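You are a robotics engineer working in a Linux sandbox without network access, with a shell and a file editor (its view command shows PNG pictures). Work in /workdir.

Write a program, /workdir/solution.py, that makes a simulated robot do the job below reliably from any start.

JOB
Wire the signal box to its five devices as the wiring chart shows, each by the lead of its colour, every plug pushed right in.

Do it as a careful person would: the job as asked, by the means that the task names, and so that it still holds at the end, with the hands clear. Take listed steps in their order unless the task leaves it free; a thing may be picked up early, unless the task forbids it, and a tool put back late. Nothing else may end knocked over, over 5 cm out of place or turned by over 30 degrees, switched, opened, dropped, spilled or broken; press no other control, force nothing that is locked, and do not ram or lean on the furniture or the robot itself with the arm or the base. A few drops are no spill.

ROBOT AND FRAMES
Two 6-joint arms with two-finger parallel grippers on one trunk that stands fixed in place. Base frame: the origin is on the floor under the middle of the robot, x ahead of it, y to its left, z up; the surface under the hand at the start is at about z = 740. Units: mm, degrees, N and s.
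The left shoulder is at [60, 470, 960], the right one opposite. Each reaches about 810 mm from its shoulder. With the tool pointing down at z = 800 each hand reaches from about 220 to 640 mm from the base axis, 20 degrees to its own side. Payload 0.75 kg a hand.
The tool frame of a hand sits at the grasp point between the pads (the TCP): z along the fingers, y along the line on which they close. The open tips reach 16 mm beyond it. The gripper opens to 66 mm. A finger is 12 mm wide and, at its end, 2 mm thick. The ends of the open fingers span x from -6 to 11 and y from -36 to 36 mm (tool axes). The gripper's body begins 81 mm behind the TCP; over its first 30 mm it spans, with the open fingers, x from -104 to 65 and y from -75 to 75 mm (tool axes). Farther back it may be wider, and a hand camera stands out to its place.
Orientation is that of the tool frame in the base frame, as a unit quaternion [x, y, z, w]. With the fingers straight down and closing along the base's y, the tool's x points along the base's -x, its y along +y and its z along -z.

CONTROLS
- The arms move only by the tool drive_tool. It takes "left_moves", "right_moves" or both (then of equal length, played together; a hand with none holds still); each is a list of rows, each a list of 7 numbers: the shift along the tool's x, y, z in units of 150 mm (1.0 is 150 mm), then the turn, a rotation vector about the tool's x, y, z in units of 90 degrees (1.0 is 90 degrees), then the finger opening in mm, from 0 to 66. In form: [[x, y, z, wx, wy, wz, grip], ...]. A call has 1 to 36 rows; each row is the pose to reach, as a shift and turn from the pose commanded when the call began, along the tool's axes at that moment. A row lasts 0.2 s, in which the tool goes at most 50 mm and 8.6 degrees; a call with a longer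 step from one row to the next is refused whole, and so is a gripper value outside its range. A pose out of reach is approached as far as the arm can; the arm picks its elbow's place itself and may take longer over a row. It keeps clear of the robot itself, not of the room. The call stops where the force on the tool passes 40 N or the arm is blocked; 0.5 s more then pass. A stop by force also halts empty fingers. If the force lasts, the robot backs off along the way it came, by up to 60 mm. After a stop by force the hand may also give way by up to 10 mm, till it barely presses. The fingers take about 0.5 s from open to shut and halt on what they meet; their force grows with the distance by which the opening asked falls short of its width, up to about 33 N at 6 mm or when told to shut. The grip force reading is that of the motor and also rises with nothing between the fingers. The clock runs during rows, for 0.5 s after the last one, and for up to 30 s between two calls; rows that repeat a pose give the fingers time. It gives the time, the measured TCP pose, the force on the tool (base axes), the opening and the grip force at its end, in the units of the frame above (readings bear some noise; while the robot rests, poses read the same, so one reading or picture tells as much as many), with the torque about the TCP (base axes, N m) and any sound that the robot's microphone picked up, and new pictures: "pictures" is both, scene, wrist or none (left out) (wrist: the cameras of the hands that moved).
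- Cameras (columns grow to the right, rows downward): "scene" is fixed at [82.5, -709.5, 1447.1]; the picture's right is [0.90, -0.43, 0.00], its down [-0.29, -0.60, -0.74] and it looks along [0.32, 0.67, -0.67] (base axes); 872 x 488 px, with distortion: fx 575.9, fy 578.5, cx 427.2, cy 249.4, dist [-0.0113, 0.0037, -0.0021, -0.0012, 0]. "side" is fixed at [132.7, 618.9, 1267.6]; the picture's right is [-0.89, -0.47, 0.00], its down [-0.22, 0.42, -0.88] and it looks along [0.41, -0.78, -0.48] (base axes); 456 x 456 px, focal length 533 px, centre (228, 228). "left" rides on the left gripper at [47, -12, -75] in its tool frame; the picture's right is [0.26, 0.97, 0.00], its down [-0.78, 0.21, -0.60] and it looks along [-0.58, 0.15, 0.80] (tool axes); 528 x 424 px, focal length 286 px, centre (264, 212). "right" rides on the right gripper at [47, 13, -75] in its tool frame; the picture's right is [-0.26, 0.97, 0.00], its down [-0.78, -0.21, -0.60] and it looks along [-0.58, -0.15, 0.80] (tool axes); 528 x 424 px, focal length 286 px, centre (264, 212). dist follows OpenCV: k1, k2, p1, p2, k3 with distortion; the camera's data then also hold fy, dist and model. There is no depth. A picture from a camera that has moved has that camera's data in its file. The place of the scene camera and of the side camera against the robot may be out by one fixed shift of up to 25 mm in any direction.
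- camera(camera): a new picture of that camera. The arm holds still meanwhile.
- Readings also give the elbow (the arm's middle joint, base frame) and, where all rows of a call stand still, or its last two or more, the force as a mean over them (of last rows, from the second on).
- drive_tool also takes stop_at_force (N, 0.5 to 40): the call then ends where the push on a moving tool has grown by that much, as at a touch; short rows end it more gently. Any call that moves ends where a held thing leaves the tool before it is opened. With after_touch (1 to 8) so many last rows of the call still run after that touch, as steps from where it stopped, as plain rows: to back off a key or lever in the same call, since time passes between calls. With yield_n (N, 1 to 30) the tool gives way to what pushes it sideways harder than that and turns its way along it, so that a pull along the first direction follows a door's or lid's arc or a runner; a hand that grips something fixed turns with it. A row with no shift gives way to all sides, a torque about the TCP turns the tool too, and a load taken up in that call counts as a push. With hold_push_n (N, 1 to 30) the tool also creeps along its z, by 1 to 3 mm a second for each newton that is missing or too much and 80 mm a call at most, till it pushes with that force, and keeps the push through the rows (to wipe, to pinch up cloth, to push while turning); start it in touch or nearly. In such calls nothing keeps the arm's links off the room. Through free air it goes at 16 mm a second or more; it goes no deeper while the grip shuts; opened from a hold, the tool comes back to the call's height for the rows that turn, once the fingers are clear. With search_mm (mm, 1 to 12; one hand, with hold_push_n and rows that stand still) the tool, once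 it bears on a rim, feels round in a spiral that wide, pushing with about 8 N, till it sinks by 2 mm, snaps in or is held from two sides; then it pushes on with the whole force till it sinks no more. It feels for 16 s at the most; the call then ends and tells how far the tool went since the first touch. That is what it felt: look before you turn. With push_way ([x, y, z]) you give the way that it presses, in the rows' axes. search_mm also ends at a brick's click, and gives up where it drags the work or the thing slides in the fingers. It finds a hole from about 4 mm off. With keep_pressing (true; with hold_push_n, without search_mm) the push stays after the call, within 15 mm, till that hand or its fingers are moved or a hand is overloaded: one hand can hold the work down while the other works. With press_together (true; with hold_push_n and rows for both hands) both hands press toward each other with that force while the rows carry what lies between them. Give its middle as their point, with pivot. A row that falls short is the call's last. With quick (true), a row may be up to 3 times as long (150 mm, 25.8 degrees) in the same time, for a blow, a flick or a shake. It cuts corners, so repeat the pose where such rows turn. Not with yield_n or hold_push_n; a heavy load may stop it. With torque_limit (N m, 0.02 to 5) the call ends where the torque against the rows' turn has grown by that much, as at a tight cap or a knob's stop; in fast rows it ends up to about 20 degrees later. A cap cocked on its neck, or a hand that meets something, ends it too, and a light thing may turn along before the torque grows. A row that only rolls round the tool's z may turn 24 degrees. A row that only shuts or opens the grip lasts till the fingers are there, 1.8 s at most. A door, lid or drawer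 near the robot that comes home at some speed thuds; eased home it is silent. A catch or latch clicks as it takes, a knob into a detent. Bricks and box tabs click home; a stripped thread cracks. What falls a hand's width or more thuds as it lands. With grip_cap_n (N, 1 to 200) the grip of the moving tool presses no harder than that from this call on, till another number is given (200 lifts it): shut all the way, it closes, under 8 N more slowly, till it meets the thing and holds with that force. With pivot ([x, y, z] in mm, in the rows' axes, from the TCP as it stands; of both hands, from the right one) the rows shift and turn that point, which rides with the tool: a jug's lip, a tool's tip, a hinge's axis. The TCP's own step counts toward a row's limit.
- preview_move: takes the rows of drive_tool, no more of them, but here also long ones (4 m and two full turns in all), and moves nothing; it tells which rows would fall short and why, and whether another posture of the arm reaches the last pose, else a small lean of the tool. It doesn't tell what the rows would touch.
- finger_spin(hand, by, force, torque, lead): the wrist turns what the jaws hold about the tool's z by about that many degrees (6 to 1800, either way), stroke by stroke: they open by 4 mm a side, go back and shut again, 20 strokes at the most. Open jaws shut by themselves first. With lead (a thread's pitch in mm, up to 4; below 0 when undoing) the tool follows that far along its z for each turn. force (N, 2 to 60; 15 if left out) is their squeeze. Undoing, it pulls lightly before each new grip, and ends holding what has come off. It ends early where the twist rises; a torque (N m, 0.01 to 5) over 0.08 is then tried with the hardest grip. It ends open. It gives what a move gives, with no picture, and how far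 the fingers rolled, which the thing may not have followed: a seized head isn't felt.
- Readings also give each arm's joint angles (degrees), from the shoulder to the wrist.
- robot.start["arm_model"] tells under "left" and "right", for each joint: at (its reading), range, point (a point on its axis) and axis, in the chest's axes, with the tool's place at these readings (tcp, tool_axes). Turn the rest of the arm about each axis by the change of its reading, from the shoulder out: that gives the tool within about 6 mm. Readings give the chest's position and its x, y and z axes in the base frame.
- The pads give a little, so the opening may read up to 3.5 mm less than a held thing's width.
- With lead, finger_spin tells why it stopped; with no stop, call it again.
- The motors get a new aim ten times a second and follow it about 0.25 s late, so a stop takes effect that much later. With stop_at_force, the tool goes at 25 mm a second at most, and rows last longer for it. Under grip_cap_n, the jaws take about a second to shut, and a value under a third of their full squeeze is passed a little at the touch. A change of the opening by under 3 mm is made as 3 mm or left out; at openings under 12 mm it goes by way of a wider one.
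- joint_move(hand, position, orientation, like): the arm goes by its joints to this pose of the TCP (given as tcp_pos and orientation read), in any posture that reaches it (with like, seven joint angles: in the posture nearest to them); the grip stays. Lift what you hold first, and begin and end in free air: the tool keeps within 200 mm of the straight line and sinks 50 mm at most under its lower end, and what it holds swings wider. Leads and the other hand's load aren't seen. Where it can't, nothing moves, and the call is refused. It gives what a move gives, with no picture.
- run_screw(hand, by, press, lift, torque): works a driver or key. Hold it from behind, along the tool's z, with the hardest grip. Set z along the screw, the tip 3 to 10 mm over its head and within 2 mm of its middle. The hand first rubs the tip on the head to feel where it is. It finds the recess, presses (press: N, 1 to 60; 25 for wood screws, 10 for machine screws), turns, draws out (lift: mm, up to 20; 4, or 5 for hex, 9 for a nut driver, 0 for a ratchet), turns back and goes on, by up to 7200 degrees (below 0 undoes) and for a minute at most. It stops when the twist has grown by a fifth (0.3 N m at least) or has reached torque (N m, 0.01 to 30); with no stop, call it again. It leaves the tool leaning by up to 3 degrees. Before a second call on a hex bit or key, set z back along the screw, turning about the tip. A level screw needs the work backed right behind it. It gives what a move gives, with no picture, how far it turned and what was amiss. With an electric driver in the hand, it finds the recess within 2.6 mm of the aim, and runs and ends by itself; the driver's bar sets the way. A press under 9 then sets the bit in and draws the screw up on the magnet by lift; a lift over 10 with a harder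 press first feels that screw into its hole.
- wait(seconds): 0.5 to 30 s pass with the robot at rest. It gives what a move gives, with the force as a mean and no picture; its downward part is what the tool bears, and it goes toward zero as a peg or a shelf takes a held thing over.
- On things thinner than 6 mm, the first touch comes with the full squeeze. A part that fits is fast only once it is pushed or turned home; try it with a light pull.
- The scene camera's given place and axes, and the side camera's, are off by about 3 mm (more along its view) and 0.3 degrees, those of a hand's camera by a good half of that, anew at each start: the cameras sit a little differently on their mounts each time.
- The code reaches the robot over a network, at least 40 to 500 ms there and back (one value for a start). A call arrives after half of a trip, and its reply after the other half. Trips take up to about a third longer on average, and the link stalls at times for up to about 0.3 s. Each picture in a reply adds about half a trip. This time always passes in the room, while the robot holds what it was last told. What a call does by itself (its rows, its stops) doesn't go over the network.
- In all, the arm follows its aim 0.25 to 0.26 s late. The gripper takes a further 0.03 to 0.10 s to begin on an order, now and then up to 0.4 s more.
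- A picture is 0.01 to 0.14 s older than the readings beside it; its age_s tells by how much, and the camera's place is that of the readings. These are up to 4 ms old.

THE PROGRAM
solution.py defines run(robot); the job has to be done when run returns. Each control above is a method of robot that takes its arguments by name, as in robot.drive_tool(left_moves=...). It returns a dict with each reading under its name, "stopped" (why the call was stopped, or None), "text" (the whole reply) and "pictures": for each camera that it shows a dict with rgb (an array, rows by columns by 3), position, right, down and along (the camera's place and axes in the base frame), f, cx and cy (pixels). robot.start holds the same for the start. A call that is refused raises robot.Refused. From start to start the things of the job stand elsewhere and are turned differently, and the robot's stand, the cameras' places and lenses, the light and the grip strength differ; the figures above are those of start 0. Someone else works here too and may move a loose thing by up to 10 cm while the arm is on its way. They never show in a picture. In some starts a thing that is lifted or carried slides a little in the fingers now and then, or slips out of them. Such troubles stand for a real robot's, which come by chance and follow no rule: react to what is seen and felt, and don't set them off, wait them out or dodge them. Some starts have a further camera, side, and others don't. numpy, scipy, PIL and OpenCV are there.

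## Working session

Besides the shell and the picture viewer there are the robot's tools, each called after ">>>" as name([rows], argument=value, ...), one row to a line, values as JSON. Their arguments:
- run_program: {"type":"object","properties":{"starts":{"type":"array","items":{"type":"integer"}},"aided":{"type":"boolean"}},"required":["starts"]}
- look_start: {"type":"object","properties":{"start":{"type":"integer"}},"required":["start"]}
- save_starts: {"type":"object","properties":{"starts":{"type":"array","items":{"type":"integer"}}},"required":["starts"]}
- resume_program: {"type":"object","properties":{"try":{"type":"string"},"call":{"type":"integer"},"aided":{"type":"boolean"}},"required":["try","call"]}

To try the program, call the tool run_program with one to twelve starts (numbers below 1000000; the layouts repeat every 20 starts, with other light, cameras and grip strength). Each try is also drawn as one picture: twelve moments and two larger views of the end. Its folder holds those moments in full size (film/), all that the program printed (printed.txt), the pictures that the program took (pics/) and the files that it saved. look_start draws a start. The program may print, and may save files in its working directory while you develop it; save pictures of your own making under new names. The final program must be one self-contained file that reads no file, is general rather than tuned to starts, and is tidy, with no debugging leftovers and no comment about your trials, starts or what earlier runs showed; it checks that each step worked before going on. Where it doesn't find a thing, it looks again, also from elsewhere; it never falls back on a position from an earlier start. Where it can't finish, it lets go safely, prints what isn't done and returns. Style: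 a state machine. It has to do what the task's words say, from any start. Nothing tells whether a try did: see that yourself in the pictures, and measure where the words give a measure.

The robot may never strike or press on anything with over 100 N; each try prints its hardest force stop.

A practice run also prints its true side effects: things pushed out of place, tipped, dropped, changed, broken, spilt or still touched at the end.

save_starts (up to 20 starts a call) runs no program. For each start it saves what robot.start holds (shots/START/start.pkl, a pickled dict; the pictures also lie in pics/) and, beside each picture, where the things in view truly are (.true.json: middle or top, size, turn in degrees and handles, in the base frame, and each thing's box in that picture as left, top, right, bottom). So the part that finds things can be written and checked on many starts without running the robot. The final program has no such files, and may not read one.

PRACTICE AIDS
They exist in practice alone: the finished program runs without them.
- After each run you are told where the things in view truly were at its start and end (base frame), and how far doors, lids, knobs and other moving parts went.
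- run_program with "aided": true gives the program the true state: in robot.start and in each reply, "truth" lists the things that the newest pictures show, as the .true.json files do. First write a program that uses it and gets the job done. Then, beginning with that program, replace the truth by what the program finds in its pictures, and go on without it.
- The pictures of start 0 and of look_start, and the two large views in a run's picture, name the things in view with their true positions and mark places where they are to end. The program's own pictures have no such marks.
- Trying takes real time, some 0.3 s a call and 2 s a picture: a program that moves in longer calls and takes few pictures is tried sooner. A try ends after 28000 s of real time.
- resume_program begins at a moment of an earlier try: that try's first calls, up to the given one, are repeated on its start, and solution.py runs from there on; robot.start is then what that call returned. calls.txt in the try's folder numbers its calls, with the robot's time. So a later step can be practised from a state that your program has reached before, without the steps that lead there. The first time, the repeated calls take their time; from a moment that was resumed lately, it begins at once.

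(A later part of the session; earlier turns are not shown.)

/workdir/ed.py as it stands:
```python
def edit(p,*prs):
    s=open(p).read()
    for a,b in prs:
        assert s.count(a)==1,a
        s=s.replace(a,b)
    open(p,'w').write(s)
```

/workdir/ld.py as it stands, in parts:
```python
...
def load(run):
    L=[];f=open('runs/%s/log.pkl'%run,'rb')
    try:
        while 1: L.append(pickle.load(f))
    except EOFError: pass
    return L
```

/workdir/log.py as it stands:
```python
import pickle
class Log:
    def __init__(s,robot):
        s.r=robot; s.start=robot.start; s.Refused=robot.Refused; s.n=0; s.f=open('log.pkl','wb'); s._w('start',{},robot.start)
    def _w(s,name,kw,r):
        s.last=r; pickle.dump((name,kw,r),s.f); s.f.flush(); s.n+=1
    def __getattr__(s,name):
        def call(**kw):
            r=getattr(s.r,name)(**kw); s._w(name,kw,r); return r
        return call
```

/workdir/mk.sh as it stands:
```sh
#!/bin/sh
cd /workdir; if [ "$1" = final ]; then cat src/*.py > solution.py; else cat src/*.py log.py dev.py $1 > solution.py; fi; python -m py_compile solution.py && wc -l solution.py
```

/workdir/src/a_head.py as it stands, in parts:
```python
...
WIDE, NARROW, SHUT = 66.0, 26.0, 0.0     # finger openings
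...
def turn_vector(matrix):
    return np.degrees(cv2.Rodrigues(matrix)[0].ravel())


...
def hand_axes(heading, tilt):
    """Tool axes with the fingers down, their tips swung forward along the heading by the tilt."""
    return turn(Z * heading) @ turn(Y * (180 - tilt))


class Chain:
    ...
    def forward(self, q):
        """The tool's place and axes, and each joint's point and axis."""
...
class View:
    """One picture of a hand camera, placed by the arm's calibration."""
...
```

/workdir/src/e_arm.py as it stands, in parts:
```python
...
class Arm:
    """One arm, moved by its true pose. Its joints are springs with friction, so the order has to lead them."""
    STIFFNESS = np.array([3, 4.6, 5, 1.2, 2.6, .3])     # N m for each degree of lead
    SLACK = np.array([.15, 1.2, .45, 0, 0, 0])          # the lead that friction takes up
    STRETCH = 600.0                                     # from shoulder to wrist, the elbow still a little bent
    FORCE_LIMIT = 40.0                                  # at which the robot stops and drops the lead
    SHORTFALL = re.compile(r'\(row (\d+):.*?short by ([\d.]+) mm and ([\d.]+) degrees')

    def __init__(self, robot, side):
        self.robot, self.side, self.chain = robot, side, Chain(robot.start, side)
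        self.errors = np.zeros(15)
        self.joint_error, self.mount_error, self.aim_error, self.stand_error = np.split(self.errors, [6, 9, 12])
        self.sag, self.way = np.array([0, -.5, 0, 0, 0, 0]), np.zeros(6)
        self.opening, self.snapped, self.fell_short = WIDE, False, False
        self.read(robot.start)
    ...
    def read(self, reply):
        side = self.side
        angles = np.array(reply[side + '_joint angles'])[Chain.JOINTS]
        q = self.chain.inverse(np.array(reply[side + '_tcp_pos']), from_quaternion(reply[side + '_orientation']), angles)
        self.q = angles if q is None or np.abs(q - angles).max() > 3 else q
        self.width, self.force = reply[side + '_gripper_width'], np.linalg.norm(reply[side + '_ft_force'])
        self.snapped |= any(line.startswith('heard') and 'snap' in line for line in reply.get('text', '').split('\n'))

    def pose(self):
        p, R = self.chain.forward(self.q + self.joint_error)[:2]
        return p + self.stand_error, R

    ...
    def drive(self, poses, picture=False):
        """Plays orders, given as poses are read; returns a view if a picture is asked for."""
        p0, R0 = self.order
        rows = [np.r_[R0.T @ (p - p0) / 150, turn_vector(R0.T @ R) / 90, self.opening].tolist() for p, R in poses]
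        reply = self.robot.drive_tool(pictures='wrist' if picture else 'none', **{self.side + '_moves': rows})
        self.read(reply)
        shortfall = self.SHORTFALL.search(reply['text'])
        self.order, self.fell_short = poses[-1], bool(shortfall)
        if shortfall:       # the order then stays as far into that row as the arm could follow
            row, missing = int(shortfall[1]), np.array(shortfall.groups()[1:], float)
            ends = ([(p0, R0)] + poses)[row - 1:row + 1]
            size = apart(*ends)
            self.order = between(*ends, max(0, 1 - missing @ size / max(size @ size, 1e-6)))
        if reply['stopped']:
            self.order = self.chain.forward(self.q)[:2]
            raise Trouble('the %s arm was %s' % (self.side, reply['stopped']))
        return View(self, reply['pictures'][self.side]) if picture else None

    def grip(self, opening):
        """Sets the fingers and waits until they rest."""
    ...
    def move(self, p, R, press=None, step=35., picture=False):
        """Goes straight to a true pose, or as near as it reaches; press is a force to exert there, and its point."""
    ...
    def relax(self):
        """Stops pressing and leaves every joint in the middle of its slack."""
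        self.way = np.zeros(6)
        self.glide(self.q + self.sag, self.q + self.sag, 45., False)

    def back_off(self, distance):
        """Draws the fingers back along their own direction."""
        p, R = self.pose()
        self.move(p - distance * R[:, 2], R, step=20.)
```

>>> resume_program(try="030_start1028", call=255)

```text
start 1028: the program crashed; ended at 487 s after 3 calls; force stops 1, the hardest at 40 N; side effects: wr green plug b is still touched; picture: runs/038_start1028/film.png
truly, at the start (base frame, mm): green lead middle [273.0, 16.0, 743.0]; green plug middle [393.0, 76.0, 748.0], turned -78.0 degrees; green plug middle [407.0, 11.0, 748.0], turned -78.0 degrees; yellow lead middle [372.0, -32.0, 744.0]; yellow plug middle [475.0, 50.0, 748.0], turned -64.0 degrees; yellow plug middle [504.0, -9.0, 748.0], turned -64.0 degrees; blue lead middle [350.0, -351.0, 743.0]; blue plug middle [433.0, -245.0, 748.0], turned -55.0 degrees; blue plug middle [473.0, -298.0, 748.0], turned -52.0 degrees; orange lead middle [353.0, -162.0, 743.0]; orange plug middle [451.0, -70.0, 748.0], turned -61.0 degrees; orange plug middle [483.0, -128.0, 748.0], turned -61.0 degrees; red lead middle [275.0, -386.0, 745.0]; red plug middle [396.0, -327.0, 748.0], turned -75.0 degrees; red plug middle [408.0, -388.0, 748.0], turned -78.0 degrees; wiring chart middle [762.0, -133.0, 908.0], turned -91.0 degrees
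truly, at the end (base frame, mm): green lead middle [355.0, -33.0, 755.0]; green plug middle [393.0, 76.0, 748.0], turned -78.0 degrees; green plug middle [530.0, -41.0, 783.0], turned -86.0 degrees; yellow lead middle [421.0, 13.0, 764.0]; yellow plug middle [533.0, 149.0, 782.0], turned -87.0 degrees; yellow plug middle [533.0, -119.0, 782.0], turned -93.0 degrees; blue lead middle [387.0, -313.0, 751.0]; blue plug middle [453.0, -213.0, 748.0], turned -61.0 degrees; blue plug middle [533.0, -290.0, 782.0], turned -90.0 degrees; orange lead middle [409.0, -281.0, 762.0]; orange plug middle [533.0, -200.0, 782.0], turned -90.0 degrees; orange plug middle [533.0, -365.0, 782.0], turned -90.0 degrees; red lead middle [427.0, -300.0, 761.0]; red plug middle [533.0, -160.0, 781.0], turned -90.0 degrees; red plug middle [533.0, -440.0, 782.0], turned -91.0 degrees; wiring chart middle [762.0, -133.0, 908.0], turned -91.0 degrees
begin pos [520.6 -40.6 795.7] order [566.  -61.2 826.8] F 39.7
eased pos [521.2 -40.  795.9] order [516.1 -38.5 792.6] F 18.3
relaxed pos [521.1 -40.1 795.9] order [522.2 -39.  801.4] F 2.4
Traceback (most recent call last):
  File "solution.py", line 310, in run
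    a.move(p - 25 * X, R, step=10.); show('back 25')
    ~~~~~~^^^^^^^^^^^^^^^^^^^^^^^^^
  File "solution.py", line 260, in move
    view = self.glide(before + lead, goal + lead, step, picture)
  File "solution.py", line 274, in glide
    view = self.drive(poses + poses[-1:] * (1 + picture), picture)
  File "solution.py", line 233, in drive
    raise Trouble('the %s arm was %s' % (self.side, reply['stopped']))
<run_path>.Trouble: the right arm was stopped in row 4 (right hand): the force on the tool passed its limit at 40 N (the readings are from after the stop); the commanded pose is now the measured one
```

>>> resume_program(try="030_start1028", call=253)

```text
start 1028: the program crashed; ended at 484 s after 3 calls; force stops 1, the hardest at 40 N; side effects: wr green plug b is still touched; picture: runs/039_start1028/film.png
truly, at the start (base frame, mm): green lead middle [273.0, 16.0, 743.0]; green plug middle [393.0, 76.0, 748.0], turned -78.0 degrees; green plug middle [407.0, 11.0, 748.0], turned -78.0 degrees; yellow lead middle [372.0, -32.0, 744.0]; yellow plug middle [475.0, 50.0, 748.0], turned -64.0 degrees; yellow plug middle [504.0, -9.0, 748.0], turned -64.0 degrees; blue lead middle [350.0, -351.0, 743.0]; blue plug middle [433.0, -245.0, 748.0], turned -55.0 degrees; blue plug middle [473.0, -298.0, 748.0], turned -52.0 degrees; orange lead middle [353.0, -162.0, 743.0]; orange plug middle [451.0, -70.0, 748.0], turned -61.0 degrees; orange plug middle [483.0, -128.0, 748.0], turned -61.0 degrees; red lead middle [275.0, -386.0, 745.0]; red plug middle [396.0, -327.0, 748.0], turned -75.0 degrees; red plug middle [408.0, -388.0, 748.0], turned -78.0 degrees; wiring chart middle [762.0, -133.0, 908.0], turned -91.0 degrees
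truly, at the end (base frame, mm): green lead middle [357.0, -33.0, 754.0]; green plug middle [393.0, 76.0, 748.0], turned -78.0 degrees; green plug middle [533.0, -41.0, 783.0], turned -87.0 degrees; yellow lead middle [421.0, 13.0, 764.0]; yellow plug middle [533.0, 149.0, 782.0], turned -87.0 degrees; yellow plug middle [533.0, -119.0, 782.0], turned -93.0 degrees; blue lead middle [387.0, -313.0, 751.0]; blue plug middle [453.0, -213.0, 748.0], turned -61.0 degrees; blue plug middle [533.0, -290.0, 782.0], turned -90.0 degrees; orange lead middle [409.0, -281.0, 762.0]; orange plug middle [533.0, -200.0, 782.0], turned -90.0 degrees; orange plug middle [533.0, -365.0, 782.0], turned -90.0 degrees; red lead middle [427.0, -300.0, 761.0]; red plug middle [533.0, -160.0, 781.0], turned -90.0 degrees; red plug middle [533.0, -440.0, 782.0], turned -91.0 degrees; wiring chart middle [762.0, -133.0, 908.0], turned -91.0 degrees
begin pos [520.2 -40.6 795.9] order [554.6 -71.5 810.6] F 17.8
eased pos [520.7 -40.4 795.7] order [516.8 -37.5 794.4] F 15.1
relaxed pos [524.3 -40.6 795.4] order [521.7 -39.4 801.2] F 20.6
Traceback (most recent call last):
  File "solution.py", line 310, in run
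    a.move(p - 25 * X, R, step=10.); show('back 25')
    ~~~~~~^^^^^^^^^^^^^^^^^^^^^^^^^
  File "solution.py", line 260, in move
    view = self.glide(before + lead, goal + lead, step, picture)
  File "solution.py", line 274, in glide
    view = self.drive(poses + poses[-1:] * (1 + picture), picture)
  File "solution.py", line 233, in drive
    raise Trouble('the %s arm was %s' % (self.side, reply['stopped']))
<run_path>.Trouble: the right arm was stopped in row 4 (right hand): the force on the tool passed its limit at 40 N (the readings are from after the stop); the commanded pose is now the measured one
```

```bash
cd /workdir && python - <<'EOF'
import pickle,glob,numpy as np
np.set_printoptions(precision=1,suppress=True,linewidth=200)
rows=[];drops=[]
for f in sorted(glob.glob('runs/02[0-9]*/trace.pkl')+glob.glob('runs/031*/trace.pkl')):
    try: T=pickle.load(open(f,'rb'))
    except Exception as e: continue
    for a,b in zip(T,T[1:]):
        if a['press'] is None or b['press'] is None: continue
        fa,fb=a['press'][0],b['press'][0]
        if fa>=12 and fb>fa and b['n']==a['n']+1 and not b['snap']:
            d=-(b['F'][0]-a['F'][0])
            rows.append((fa,fb,-a['F'][0],-b['F'][0],d,np.linalg.norm(b['F'])))
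            if d<-6: drops.append((f.split('/')[1],b['n'],fa,fb,a['F'],b['F'],a['tip'],b['tip']))
r=np.array(rows); print(len(r))
for fb in (13,14,16,20,23,26,29):
    s=r[r[:,1]==fb]
    if len(s): print(fb,len(s),'Fx pct',np.percentile(s[:,3],[0,5,50,95,100]),'step',np.percentile(s[:,4],[0,5,50,95,100]),'norm',np.percentile(s[:,5],[50,95,100]))
print(len(drops))
for d in drops[:25]: print(*d)
EOF
```

```text
583
13 12 Fx pct [ 4.9  5.5 13.9 22.8 24.6] step [-3.2 -1.7  6.7 14.2 15.2] norm [15.9 23.9 25.2]
16 343 Fx pct [ 1.9  7.2 19.3 26.2 31.1] step [-20.5 -13.    1.3   9.8  28.1] norm [20.  28.4 31.8]
20 108 Fx pct [ 3.9  7.9 20.4 31.6 38.1] step [-21.1  -9.5   2.8  12.1  18.9] norm [21.  33.5 38.9]
23 52 Fx pct [ 8.  12.1 21.7 34.5 35.7] step [-19.8 -14.9   2.4  14.8  21.3] norm [22.5 35.5 36.6]
26 37 Fx pct [13.7 16.8 27.6 35.2 36.2] step [-14.1  -7.3   0.5  16.4  18.1] norm [28.7 37.4 38.8]
29 31 Fx pct [14.1 17.  27.6 34.5 36.9] step [-18.6  -9.    1.9  10.   13.6] norm [28.5 35.  38.8]
93
020_start34 377 12.0 16.0 [-22.2  -8.2   2.2] [-11.6   2.7   0.4] [ 7.6 -0.1 -0.7] [ 9.9 -0.  -0.6]
020_start36 256 16.0 20.0 [-25.  -12.1  -0.4] [-3.9 16.1 -2.6] [ 8.8 -1.   0.2] [ 9.3 -1.1  0.3]
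020_start37 33 12.0 16.0 [-23.5 -10.3   2. ] [-5.9 12.5 -2.1] [6.3 1.4 3.1] [6.3 1.4 3. ]
020_start37 81 12.0 16.0 [-22.2  -9.4   1.8] [-6.8 10.6 -5.3] [7.7 1.4 2.1] [7.8 1.6 2. ]
020_start43 183 12.0 16.0 [-23.3  14.7   1.9] [-14.2   0.9   4. ] [ 7.8  0.5 -1.8] [ 8.8  0.6 -1.9]
020_start46 257 12.0 16.0 [-22.    9.6   0.1] [-14.3  -2.5   4.4] [ 8.2  0.5 -1.2] [ 8.7  0.7 -1.3]
020_start58 325 20.0 23.0 [-32.8 -11.    1.9] [-17.    6.1  -4.8] [ 7.7 -0.  -2.3] [ 7.8 -0.1 -2.1]
022_start39 60 12.0 16.0 [-21.4  -9.9   2. ] [-12.6   3.9  -6.6] [7.2 0.6 0.1] [7.2 0.6 0.2]
022_start39 318 20.0 23.0 [-29.9  11.9   0.9] [-10.1 -12.4  -3. ] [10.8 -0.6 -0.1] [11.  -0.4 -0.8]
022_start40 57 16.0 20.0 [-22.   -5.2   1.3] [-15.1   3.2  -8.7] [ 7.8  0.6 -0.1] [10.   0.3  0.3]
022_start40 139 12.0 16.0 [-24.1 -10.9   0.8] [-13.2   1.6  -4.1] [7.2 1.3 0.5] [7.4 1.2 0.3]
022_start40 267 12.0 16.0 [-27.   -1.9   4.6] [-17.    0.6   2.9] [ 5.9  0.6 -0.3] [ 6.2  0.6 -0.3]
022_start41 297 12.0 16.0 [-23.7 -11.3   3.7] [-14.    2.2  -7.4] [7.5 1.8 0.1] [7.6 1.8 0.4]
022_start41 328 20.0 23.0 [-30.   11.4   0.7] [-18.6  -2.3  -9.4] [10.3  0.7 -0.4] [10.6  0.8 -0.2]
022_start48 31 12.0 16.0 [-24.1  -8.9   1.7] [-13.    1.8  -7.5] [ 8.3 -0.6 -0.6] [ 8.4 -0.7 -0.4]
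022_start50 57 16.0 20.0 [-21.8  -5.4  -4.4] [-14.7   5.9  -4.9] [5.2 0.1 3.2] [5.4 0.1 3.5]
022_start53 280 12.0 16.0 [-21.1  -9.3   1.7] [-5.3 11.4 -4.4] [ 6.4 -0.3  1.5] [ 6.5 -0.3  1.5]
022_start53 422 20.0 23.0 [-31.4  14.    1.2] [-15.8  -3.8  -8.4] [10.8  0.1 -0.5] [10.5 -0.  -0.5]
022_start53 465 23.0 26.0 [-30.9  13.4   0.4] [-16.8  -7.3  -5.9] [11.4  0.6 -0.7] [11.2  0.5 -0.7]
022_start56 87 12.0 16.0 [-21.5  -5.2   1.3] [-10.9   2.7  -0.5] [ 7.6 -0.  -0.6] [ 9.7 -0.4 -0.4]
022_start61 30 12.0 16.0 [-17.7  -4.2   0.2] [-5.5  8.  -6.3] [ 7.2 -0.2 -0.3] [ 7.6 -0.3 -0.1]
022_start61 288 20.0 23.0 [-21.4   2.5  -9.2] [-13.8  -5.7  -7.4] [10.2  0.3 -0.6] [10.6  0.2 -0.3]
022_start61 373 20.0 23.0 [-25.9  -6.7  -3.7] [-18.3   6.9  -1.3] [ 7.9 -2.9  1.6] [ 8.1 -2.8  1.4]
022_start61 388 23.0 26.0 [-31.7  -9.9   0.7] [-25.1  -1.5  -7.2] [12.8 -0.   0.1] [13.1 -0.1  0.4]
023_start39 61 12.0 16.0 [-22.5  -9.6   1.8] [-11.7   4.6  -4.7] [7.2 0.4 0.3] [7.5 0.5 0.3]
```

```bash
cd /workdir && cp old/src_ctx10a/e_arm.py src/e_arm.py && cat > solution.py <<'EOF'
import numpy as np
from scipy.spatial.transform import Rotation
def show(t, r):
    print(t, r['time'], r['stopped'], r['right_tcp_pos'], r['right_ft_force'], r.get('right_mean force'))
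def run(robot):
    s = robot.start
    R = Rotation.from_quat(s['right_orientation']).as_matrix()
    show('begin', dict(s, stopped=None))
    d = R.T @ np.array([20., 0, 0]) / 150
    show('touch', robot.drive_tool(right_moves=[[*d, 0, 0, 0, 0]], stop_at_force=1, pictures='none'))
    for k in range(2):
        show('still', robot.drive_tool(right_moves=[[0] * 7] * 2, pictures='none'))
EOF
```

```text
(no output)
```

>>> resume_program(try="030_start1028", call=255)

```text
start 1028: the program ran to its end; ended at 486 s after 3 calls; force stops 0; side effects: wr green plug b is still touched; picture: runs/040_start1028/film.png
truly, at the start (base frame, mm): green lead middle [273.0, 16.0, 743.0]; green plug middle [393.0, 76.0, 748.0], turned -78.0 degrees; green plug middle [407.0, 11.0, 748.0], turned -78.0 degrees; yellow lead middle [372.0, -32.0, 744.0]; yellow plug middle [475.0, 50.0, 748.0], turned -64.0 degrees; yellow plug middle [504.0, -9.0, 748.0], turned -64.0 degrees; blue lead middle [350.0, -351.0, 743.0]; blue plug middle [433.0, -245.0, 748.0], turned -55.0 degrees; blue plug middle [473.0, -298.0, 748.0], turned -52.0 degrees; orange lead middle [353.0, -162.0, 743.0]; orange plug middle [451.0, -70.0, 748.0], turned -61.0 degrees; orange plug middle [483.0, -128.0, 748.0], turned -61.0 degrees; red lead middle [275.0, -386.0, 745.0]; red plug middle [396.0, -327.0, 748.0], turned -75.0 degrees; red plug middle [408.0, -388.0, 748.0], turned -78.0 degrees; wiring chart middle [762.0, -133.0, 908.0], turned -91.0 degrees
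truly, at the end (base frame, mm): green lead middle [356.0, -31.0, 754.0]; green plug middle [393.0, 76.0, 748.0], turned -78.0 degrees; green plug middle [530.0, -40.0, 783.0], turned -89.0 degrees; yellow lead middle [421.0, 13.0, 764.0]; yellow plug middle [533.0, 149.0, 782.0], turned -87.0 degrees; yellow plug middle [533.0, -119.0, 782.0], turned -93.0 degrees; blue lead middle [387.0, -313.0, 751.0]; blue plug middle [453.0, -213.0, 748.0], turned -61.0 degrees; blue plug middle [533.0, -290.0, 782.0], turned -90.0 degrees; orange lead middle [409.0, -281.0, 762.0]; orange plug middle [533.0, -200.0, 782.0], turned -90.0 degrees; orange plug middle [533.0, -365.0, 782.0], turned -90.0 degrees; red lead middle [427.0, -300.0, 761.0]; red plug middle [533.0, -160.0, 781.0], turned -90.0 degrees; red plug middle [533.0, -440.0, 782.0], turned -91.0 degrees; wiring chart middle [762.0, -133.0, 908.0], turned -91.0 degrees
begin 482.2 None [520.6, -40.6, 795.7] [-37.6, -12.6, -0.9] None
touch 483.6 stopped in row 1 (right hand): the force on the tool changed by as much as was asked; the commanded pose now lies on the row's line, as far along as the tool got [521.0, -40.2, 796.0] [-6.6, -7.4, -2.7] None
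still 484.9 None [521.0, -40.2, 796.0] [-4.5, -6.5, -3.1] [-5.02, -6.21, -2.92]
still 486.2 None [521.0, -40.2, 796.0] [-5.1, -5.4, -1.8] [-4.93, -5.32, -2.68]
```

>>> resume_program(try="030_start1028", call=253)

```text
start 1028: the program ran to its end; ended at 483 s after 3 calls; force stops 0; side effects: wr green plug b is still touched; picture: runs/041_start1028/film.png
truly, at the start (base frame, mm): green lead middle [273.0, 16.0, 743.0]; green plug middle [393.0, 76.0, 748.0], turned -78.0 degrees; green plug middle [407.0, 11.0, 748.0], turned -78.0 degrees; yellow lead middle [372.0, -32.0, 744.0]; yellow plug middle [475.0, 50.0, 748.0], turned -64.0 degrees; yellow plug middle [504.0, -9.0, 748.0], turned -64.0 degrees; blue lead middle [350.0, -351.0, 743.0]; blue plug middle [433.0, -245.0, 748.0], turned -55.0 degrees; blue plug middle [473.0, -298.0, 748.0], turned -52.0 degrees; orange lead middle [353.0, -162.0, 743.0]; orange plug middle [451.0, -70.0, 748.0], turned -61.0 degrees; orange plug middle [483.0, -128.0, 748.0], turned -61.0 degrees; red lead middle [275.0, -386.0, 745.0]; red plug middle [396.0, -327.0, 748.0], turned -75.0 degrees; red plug middle [408.0, -388.0, 748.0], turned -78.0 degrees; wiring chart middle [762.0, -133.0, 908.0], turned -91.0 degrees
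truly, at the end (base frame, mm): green lead middle [355.0, -31.0, 755.0]; green plug middle [393.0, 76.0, 748.0], turned -78.0 degrees; green plug middle [529.0, -40.0, 784.0], turned -89.0 degrees; yellow lead middle [421.0, 13.0, 764.0]; yellow plug middle [533.0, 149.0, 782.0], turned -87.0 degrees; yellow plug middle [533.0, -119.0, 782.0], turned -93.0 degrees; blue lead middle [387.0, -313.0, 751.0]; blue plug middle [453.0, -213.0, 748.0], turned -61.0 degrees; blue plug middle [533.0, -290.0, 782.0], turned -90.0 degrees; orange lead middle [409.0, -281.0, 762.0]; orange plug middle [533.0, -200.0, 782.0], turned -90.0 degrees; orange plug middle [533.0, -365.0, 782.0], turned -90.0 degrees; red lead middle [427.0, -300.0, 761.0]; red plug middle [533.0, -160.0, 781.0], turned -90.0 degrees; red plug middle [533.0, -440.0, 782.0], turned -91.0 degrees; wiring chart middle [762.0, -133.0, 908.0], turned -91.0 degrees
begin 479.3 None [520.2, -40.6, 795.9] [-12.9, 10.5, -6.2] None
touch 480.5 stopped in row 1 (right hand): the force on the tool changed by as much as was asked; the commanded pose now lies on the row's line, as far along as the tool got [520.1, -40.0, 796.8] [4.6, 4.5, 0.4] None
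still 481.7 None [520.0, -40.0, 796.7] [4.9, 4.4, 0.5] [4.15, 4.39, 0.82]
still 483.0 None [520.0, -40.0, 796.7] [3.7, 5.1, 0.2] [3.46, 4.37, 0.79]
```

```bash
cd /workdir && cat > solution.py <<'EOF'
def show(t, r):
    print(t, r['time'], r['stopped'], r['right_tcp_pos'], r['right_orientation'], r['right_ft_force'], r.get('right_mean force'), r['right_gripper_width'])
def run(robot):
    s = robot.start
    show('begin', dict(s, stopped=None))
    try:
        r = robot.joint_move(hand='right', position=s['right_tcp_pos'], orientation=s['right_orientation'], like=s['right_joint angles'])
        show('null', r)
        print([l for l in r['text'].split('\n') if not l.startswith(('left', 'chest', 'right', 'time'))])
    except robot.Refused as e:
        print('refused', e)
    for k in range(2):
        show('still', robot.drive_tool(right_moves=[[0] * 7] * 2, pictures='none'))
EOF
```

```text
(no output)
```

>>> resume_program(try="030_start1028", call=255)

```text
start 1028: the program ran to its end; ended at 486 s after 3 calls; force stops 0; side effects: wr green plug b is still touched; picture: runs/042_start1028/film.png
truly, at the start (base frame, mm): green lead middle [273.0, 16.0, 743.0]; green plug middle [393.0, 76.0, 748.0], turned -78.0 degrees; green plug middle [407.0, 11.0, 748.0], turned -78.0 degrees; yellow lead middle [372.0, -32.0, 744.0]; yellow plug middle [475.0, 50.0, 748.0], turned -64.0 degrees; yellow plug middle [504.0, -9.0, 748.0], turned -64.0 degrees; blue lead middle [350.0, -351.0, 743.0]; blue plug middle [433.0, -245.0, 748.0], turned -55.0 degrees; blue plug middle [473.0, -298.0, 748.0], turned -52.0 degrees; orange lead middle [353.0, -162.0, 743.0]; orange plug middle [451.0, -70.0, 748.0], turned -61.0 degrees;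 orange plug middle [483.0, -128.0, 748.0], turned -61.0 degrees; red lead middle [275.0, -386.0, 745.0]; red plug middle [396.0, -327.0, 748.0], turned -75.0 degrees; red plug middle [408.0, -388.0, 748.0], turned -78.0 degrees; wiring chart middle [762.0, -133.0, 908.0], turned -91.0 degrees
truly, at the end (base frame, mm): green lead middle [364.0, -48.0, 752.0]; green plug middle [392.0, 82.0, 748.0], turned -49.0 degrees; green plug middle [530.0, -40.0, 782.0], turned -89.0 degrees; yellow lead middle [422.0, 12.0, 763.0]; yellow plug middle [533.0, 149.0, 782.0], turned -87.0 degrees; yellow plug middle [533.0, -119.0, 782.0], turned -93.0 degrees; blue lead middle [387.0, -313.0, 751.0]; blue plug middle [453.0, -213.0, 748.0], turned -61.0 degrees; blue plug middle [533.0, -290.0, 782.0], turned -90.0 degrees; orange lead middle [409.0, -281.0, 762.0]; orange plug middle [533.0, -200.0, 782.0], turned -90.0 degrees; orange plug middle [533.0, -365.0, 782.0], turned -90.0 degrees; red lead middle [427.0, -300.0, 761.0]; red plug middle [533.0, -160.0, 781.0], turned -90.0 degrees; red plug middle [533.0, -440.0, 782.0], turned -91.0 degrees; wiring chart middle [762.0, -133.0, 908.0], turned -91.0 degrees
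begin 482.2 None [520.6, -40.6, 795.7] [0.039, 0.988, 0.019, 0.149] [-37.6, -12.6, -0.9] None 14.9
null 483.7 None [521.1, -39.9, 794.0] [0.037, 0.988, 0.019, 0.151] [8.2, 8.4, 8.6] None 14.9
[]
still 485.0 None [521.1, -40.0, 793.6] [0.037, 0.987, 0.019, 0.152] [7.7, 7.6, 8.6] [7.54, 8.25, 8.34] 14.9
still 486.3 None [521.1, -40.0, 793.5] [0.037, 0.987, 0.019, 0.152] [6.2, 8.5, 8.5] [7.0, 7.6, 8.33] 14.9
```

>>> resume_program(try="030_start1028", call=253)

```text
start 1028: the program ran to its end; ended at 483 s after 3 calls; force stops 0; side effects: wr green plug b is still touched; picture: runs/043_start1028/film.png
truly, at the start (base frame, mm): green lead middle [273.0, 16.0, 743.0]; green plug middle [393.0, 76.0, 748.0], turned -78.0 degrees; green plug middle [407.0, 11.0, 748.0], turned -78.0 degrees; yellow lead middle [372.0, -32.0, 744.0]; yellow plug middle [475.0, 50.0, 748.0], turned -64.0 degrees; yellow plug middle [504.0, -9.0, 748.0], turned -64.0 degrees; blue lead middle [350.0, -351.0, 743.0]; blue plug middle [433.0, -245.0, 748.0], turned -55.0 degrees; blue plug middle [473.0, -298.0, 748.0], turned -52.0 degrees; orange lead middle [353.0, -162.0, 743.0]; orange plug middle [451.0, -70.0, 748.0], turned -61.0 degrees; orange plug middle [483.0, -128.0, 748.0], turned -61.0 degrees; red lead middle [275.0, -386.0, 745.0]; red plug middle [396.0, -327.0, 748.0], turned -75.0 degrees; red plug middle [408.0, -388.0, 748.0], turned -78.0 degrees; wiring chart middle [762.0, -133.0, 908.0], turned -91.0 degrees
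truly, at the end (base frame, mm): green lead middle [355.0, -31.0, 754.0]; green plug middle [393.0, 76.0, 748.0], turned -78.0 degrees; green plug middle [529.0, -40.0, 783.0], turned -89.0 degrees; yellow lead middle [421.0, 13.0, 764.0]; yellow plug middle [533.0, 149.0, 782.0], turned -87.0 degrees; yellow plug middle [533.0, -119.0, 782.0], turned -93.0 degrees; blue lead middle [387.0, -313.0, 751.0]; blue plug middle [453.0, -213.0, 748.0], turned -61.0 degrees; blue plug middle [533.0, -290.0, 782.0], turned -90.0 degrees; orange lead middle [409.0, -281.0, 762.0]; orange plug middle [533.0, -200.0, 782.0], turned -90.0 degrees; orange plug middle [533.0, -365.0, 782.0], turned -90.0 degrees; red lead middle [427.0, -300.0, 761.0]; red plug middle [533.0, -160.0, 781.0], turned -90.0 degrees; red plug middle [533.0, -440.0, 782.0], turned -91.0 degrees; wiring chart middle [762.0, -133.0, 908.0], turned -91.0 degrees
begin 479.3 None [520.2, -40.6, 795.9] [0.04, 0.988, 0.018, 0.148] [-12.9, 10.5, -6.2] None 14.9
null 480.4 None [520.0, -39.9, 795.8] [0.039, 0.988, 0.019, 0.149] [4.5, 5.9, 8.7] None 14.9
[]
still 481.6 None [519.9, -39.9, 795.7] [0.039, 0.988, 0.018, 0.15] [4.0, 4.5, 8.7] [3.87, 5.15, 8.41] 14.9
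still 482.9 None [519.9, -39.9, 795.5] [0.038, 0.988, 0.018, 0.149] [3.8, 3.9, 8.2] [3.15, 4.77, 8.37] 14.9
```

```bash
cd /workdir && python - <<'EOF'
from ed import edit
edit('src/e_arm.py',
("""    SHORTFALL = re""", """    NEAR_LIMIT = 37.0                                   # a force reading close to the one that stops the robot
    SHORTFALL = re"""),
("""        return View(self, reply['pictures'][self.side]) if picture else None
""", """        view = View(self, reply['pictures'][self.side]) if picture else None
        if np.linalg.norm(reply[self.side + '_ft_force']) > self.NEAR_LIMIT:
            self.unload(reply)
        return view

    def unload(self, reply):
        \"\"\"Orders the very pose that was read, lest the robot drop the lead by itself between two calls.\"\"\"
        position, orientation, angles = (reply[self.side + key] for key in ('_tcp_pos', '_orientation', '_joint angles'))
        unloaded = self.robot.joint_move(hand=self.side, position=position, orientation=orientation, like=angles)
        self.order = self.chain.forward(self.q)[:2]
        self.read(unloaded)
"""))
EOF
cat > /tmp/probe_tail.py <<'EOF'

class Keep:
    def __init__(s, r): s.r = r; s.start = s.last = r.start; s.Refused = r.Refused
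    def __getattr__(s, n):
        def call(**k):
            s.last = getattr(s.r, n)(**k); return s.last
        return call
def run(robot):
    np.set_printoptions(precision=1, suppress=True)
    robot = Keep(robot)
    a = Arm(robot, 'right'); a.opening = SHUT
    def show(t): print(t, 'pos', a.pose()[0], 'order-pos', a.order[0] - a.pose()[0], turn_vector(a.order[1] @ a.pose()[1].T), 'F', robot.last['right_ft_force'])
    show('begin')
    a.unload(robot.last); show('unloaded')
    a.relax(); show('relaxed')
    a.grip(NARROW); a.back_off(45); show('backed')
    A, B = (np.array([400., -150, 900]), hand_axes(0, 20)), (np.array([370., -200, 940]), hand_axes(10, 10))
    sag = a.sag.copy()
    for k in range(4):
        for P in (B, A):
            a.sag = sag.copy(); a.move(*P)
        print('miss', a.pose()[0] - A[0], turn_vector(a.pose()[1] @ A[1].T))
        if k: a.unload(robot.last); show('unloaded')
EOF
cat src/a_head.py src/e_arm.py /tmp/probe_tail.py > solution.py; python -m py_compile solution.py && echo ok
```

```text
ok
```

>>> resume_program(try="030_start1028", call=255)

```text
start 1028: the program ran to its end; ended at 508 s after 15 calls; force stops 0; side effects: none; picture: runs/044_start1028/film.png
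truly, at the start (base frame, mm): green lead middle [273.0, 16.0, 743.0]; green plug middle [393.0, 76.0, 748.0], turned -78.0 degrees; green plug middle [407.0, 11.0, 748.0], turned -78.0 degrees; yellow lead middle [372.0, -32.0, 744.0]; yellow plug middle [475.0, 50.0, 748.0], turned -64.0 degrees; yellow plug middle [504.0, -9.0, 748.0], turned -64.0 degrees; blue lead middle [350.0, -351.0, 743.0]; blue plug middle [433.0, -245.0, 748.0], turned -55.0 degrees; blue plug middle [473.0, -298.0, 748.0], turned -52.0 degrees; orange lead middle [353.0, -162.0, 743.0]; orange plug middle [451.0, -70.0, 748.0], turned -61.0 degrees; orange plug middle [483.0, -128.0, 748.0], turned -61.0 degrees; red lead middle [275.0, -386.0, 745.0]; red plug middle [396.0, -327.0, 748.0], turned -75.0 degrees; red plug middle [408.0, -388.0, 748.0], turned -78.0 degrees; wiring chart middle [762.0, -133.0, 908.0], turned -91.0 degrees
truly, at the end (base frame, mm): green lead middle [364.0, -48.0, 752.0]; green plug middle [392.0, 83.0, 748.0], turned -49.0 degrees; green plug middle [530.0, -41.0, 782.0], turned -88.0 degrees; yellow lead middle [422.0, 12.0, 762.0]; yellow plug middle [533.0, 149.0, 782.0], turned -87.0 degrees; yellow plug middle [533.0, -119.0, 782.0], turned -93.0 degrees; blue lead middle [387.0, -313.0, 751.0]; blue plug middle [453.0, -213.0, 748.0], turned -61.0 degrees; blue plug middle [533.0, -290.0, 782.0], turned -90.0 degrees; orange lead middle [409.0, -281.0, 762.0]; orange plug middle [533.0, -200.0, 782.0], turned -90.0 degrees; orange plug middle [533.0, -365.0, 782.0], turned -90.0 degrees; red lead middle [427.0, -300.0, 761.0]; red plug middle [533.0, -160.0, 781.0], turned -90.0 degrees; red plug middle [533.0, -440.0, 782.0], turned -91.0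 degrees; wiring chart middle [762.0, -133.0, 908.0], turned -91.0 degrees
begin pos [520.6 -40.6 795.7] order-pos [0. 0. 0.] [0. 0. 0.] F [-37.6, -12.6, -0.9]
unloaded pos [521.1 -39.9 794. ] order-pos [-0.5 -0.7  1.7] [ 0.   0.2 -0.2] F [8.2, 8.4, 8.6]
relaxed pos [521.3 -40.2 792.9] order-pos [0.8 1.3 6.6] [ 0.3 -0.2 -0.2] F [9.1, 10.1, 8.7]
backed pos [503.8 -44.9 817.4] order-pos [ 2.9  5.7 33.7] [ 2.3 -1.9  0.1] F [10.9, 11.6, -2.8]
miss [-2.7 -2.2 -4.1] [-0.3  0.7  0.2]
miss [-1.8 -0.9 -4.2] [-0.3  0.7  0.2]
unloaded pos [ 398.  -151.   894.5] order-pos [0.2 0.1 1.3] [0.1 0.  0.1] F [0.5, 0.0, 2.5]
miss [-2.2 -1.  -3.4] [-0.5  0.5  0. ]
unloaded pos [ 398.2 -150.3  895.5] order-pos [-0.4 -0.7  1.1] [-0.   0.   0.1] F [0.0, 0.2, 1.1]
miss [-2.2 -1.5 -2.9] [-0.5  0.9  0. ]
unloaded pos [ 398.1 -151.   895.8] order-pos [-0.3 -0.5  1.3] [0. 0. 0.] F [-0.6, -1.2, 1.5]
```

```bash
cd /workdir && ./mk.sh final && diff old/final_ctx9a.py solution.py; cp solution.py old/final_ctx10a.py; cp -r src old/src_ctx10b; awk 'length>130' solution.py | wc -l; grep -n "print(\|open(\|truth\|pickle" solution.py; python -m pyflakes solution.py 2>&1 | head
```

```text
1484 solution.py
793a794
>     NEAR_LIMIT = 37.0                                   # a force reading close to the one that stops the robot
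851c852,862
<         return View(self, reply['pictures'][self.side]) if picture else None
---
>         view = View(self, reply['pictures'][self.side]) if picture else None
>         if np.linalg.norm(reply[self.side + '_ft_force']) > self.NEAR_LIMIT:
>             self.unload(reply)
>         return view
> 
>     def unload(self, reply):
>         """Orders the very pose that was read, lest the robot drop the lead by itself between two calls."""
>         position, orientation, angles = (reply[self.side + key] for key in ('_tcp_pos', '_orientation', '_joint angles'))
>         unloaded = self.robot.joint_move(hand=self.side, position=position, orientation=orientation, like=angles)
>         self.order = self.chain.forward(self.q)[:2]
>         self.read(unloaded)
0
1476:            print('The hand could not go back to its rest: %s' % trouble)
1478:            print('Not done: nothing is wired, as the box, the devices or the chart could not be made out.')
1480:            print('Not done: the %s lead is not plugged into %s.' % (self.wanted[socket], socket))
python3.13: No module named pyflakes
```

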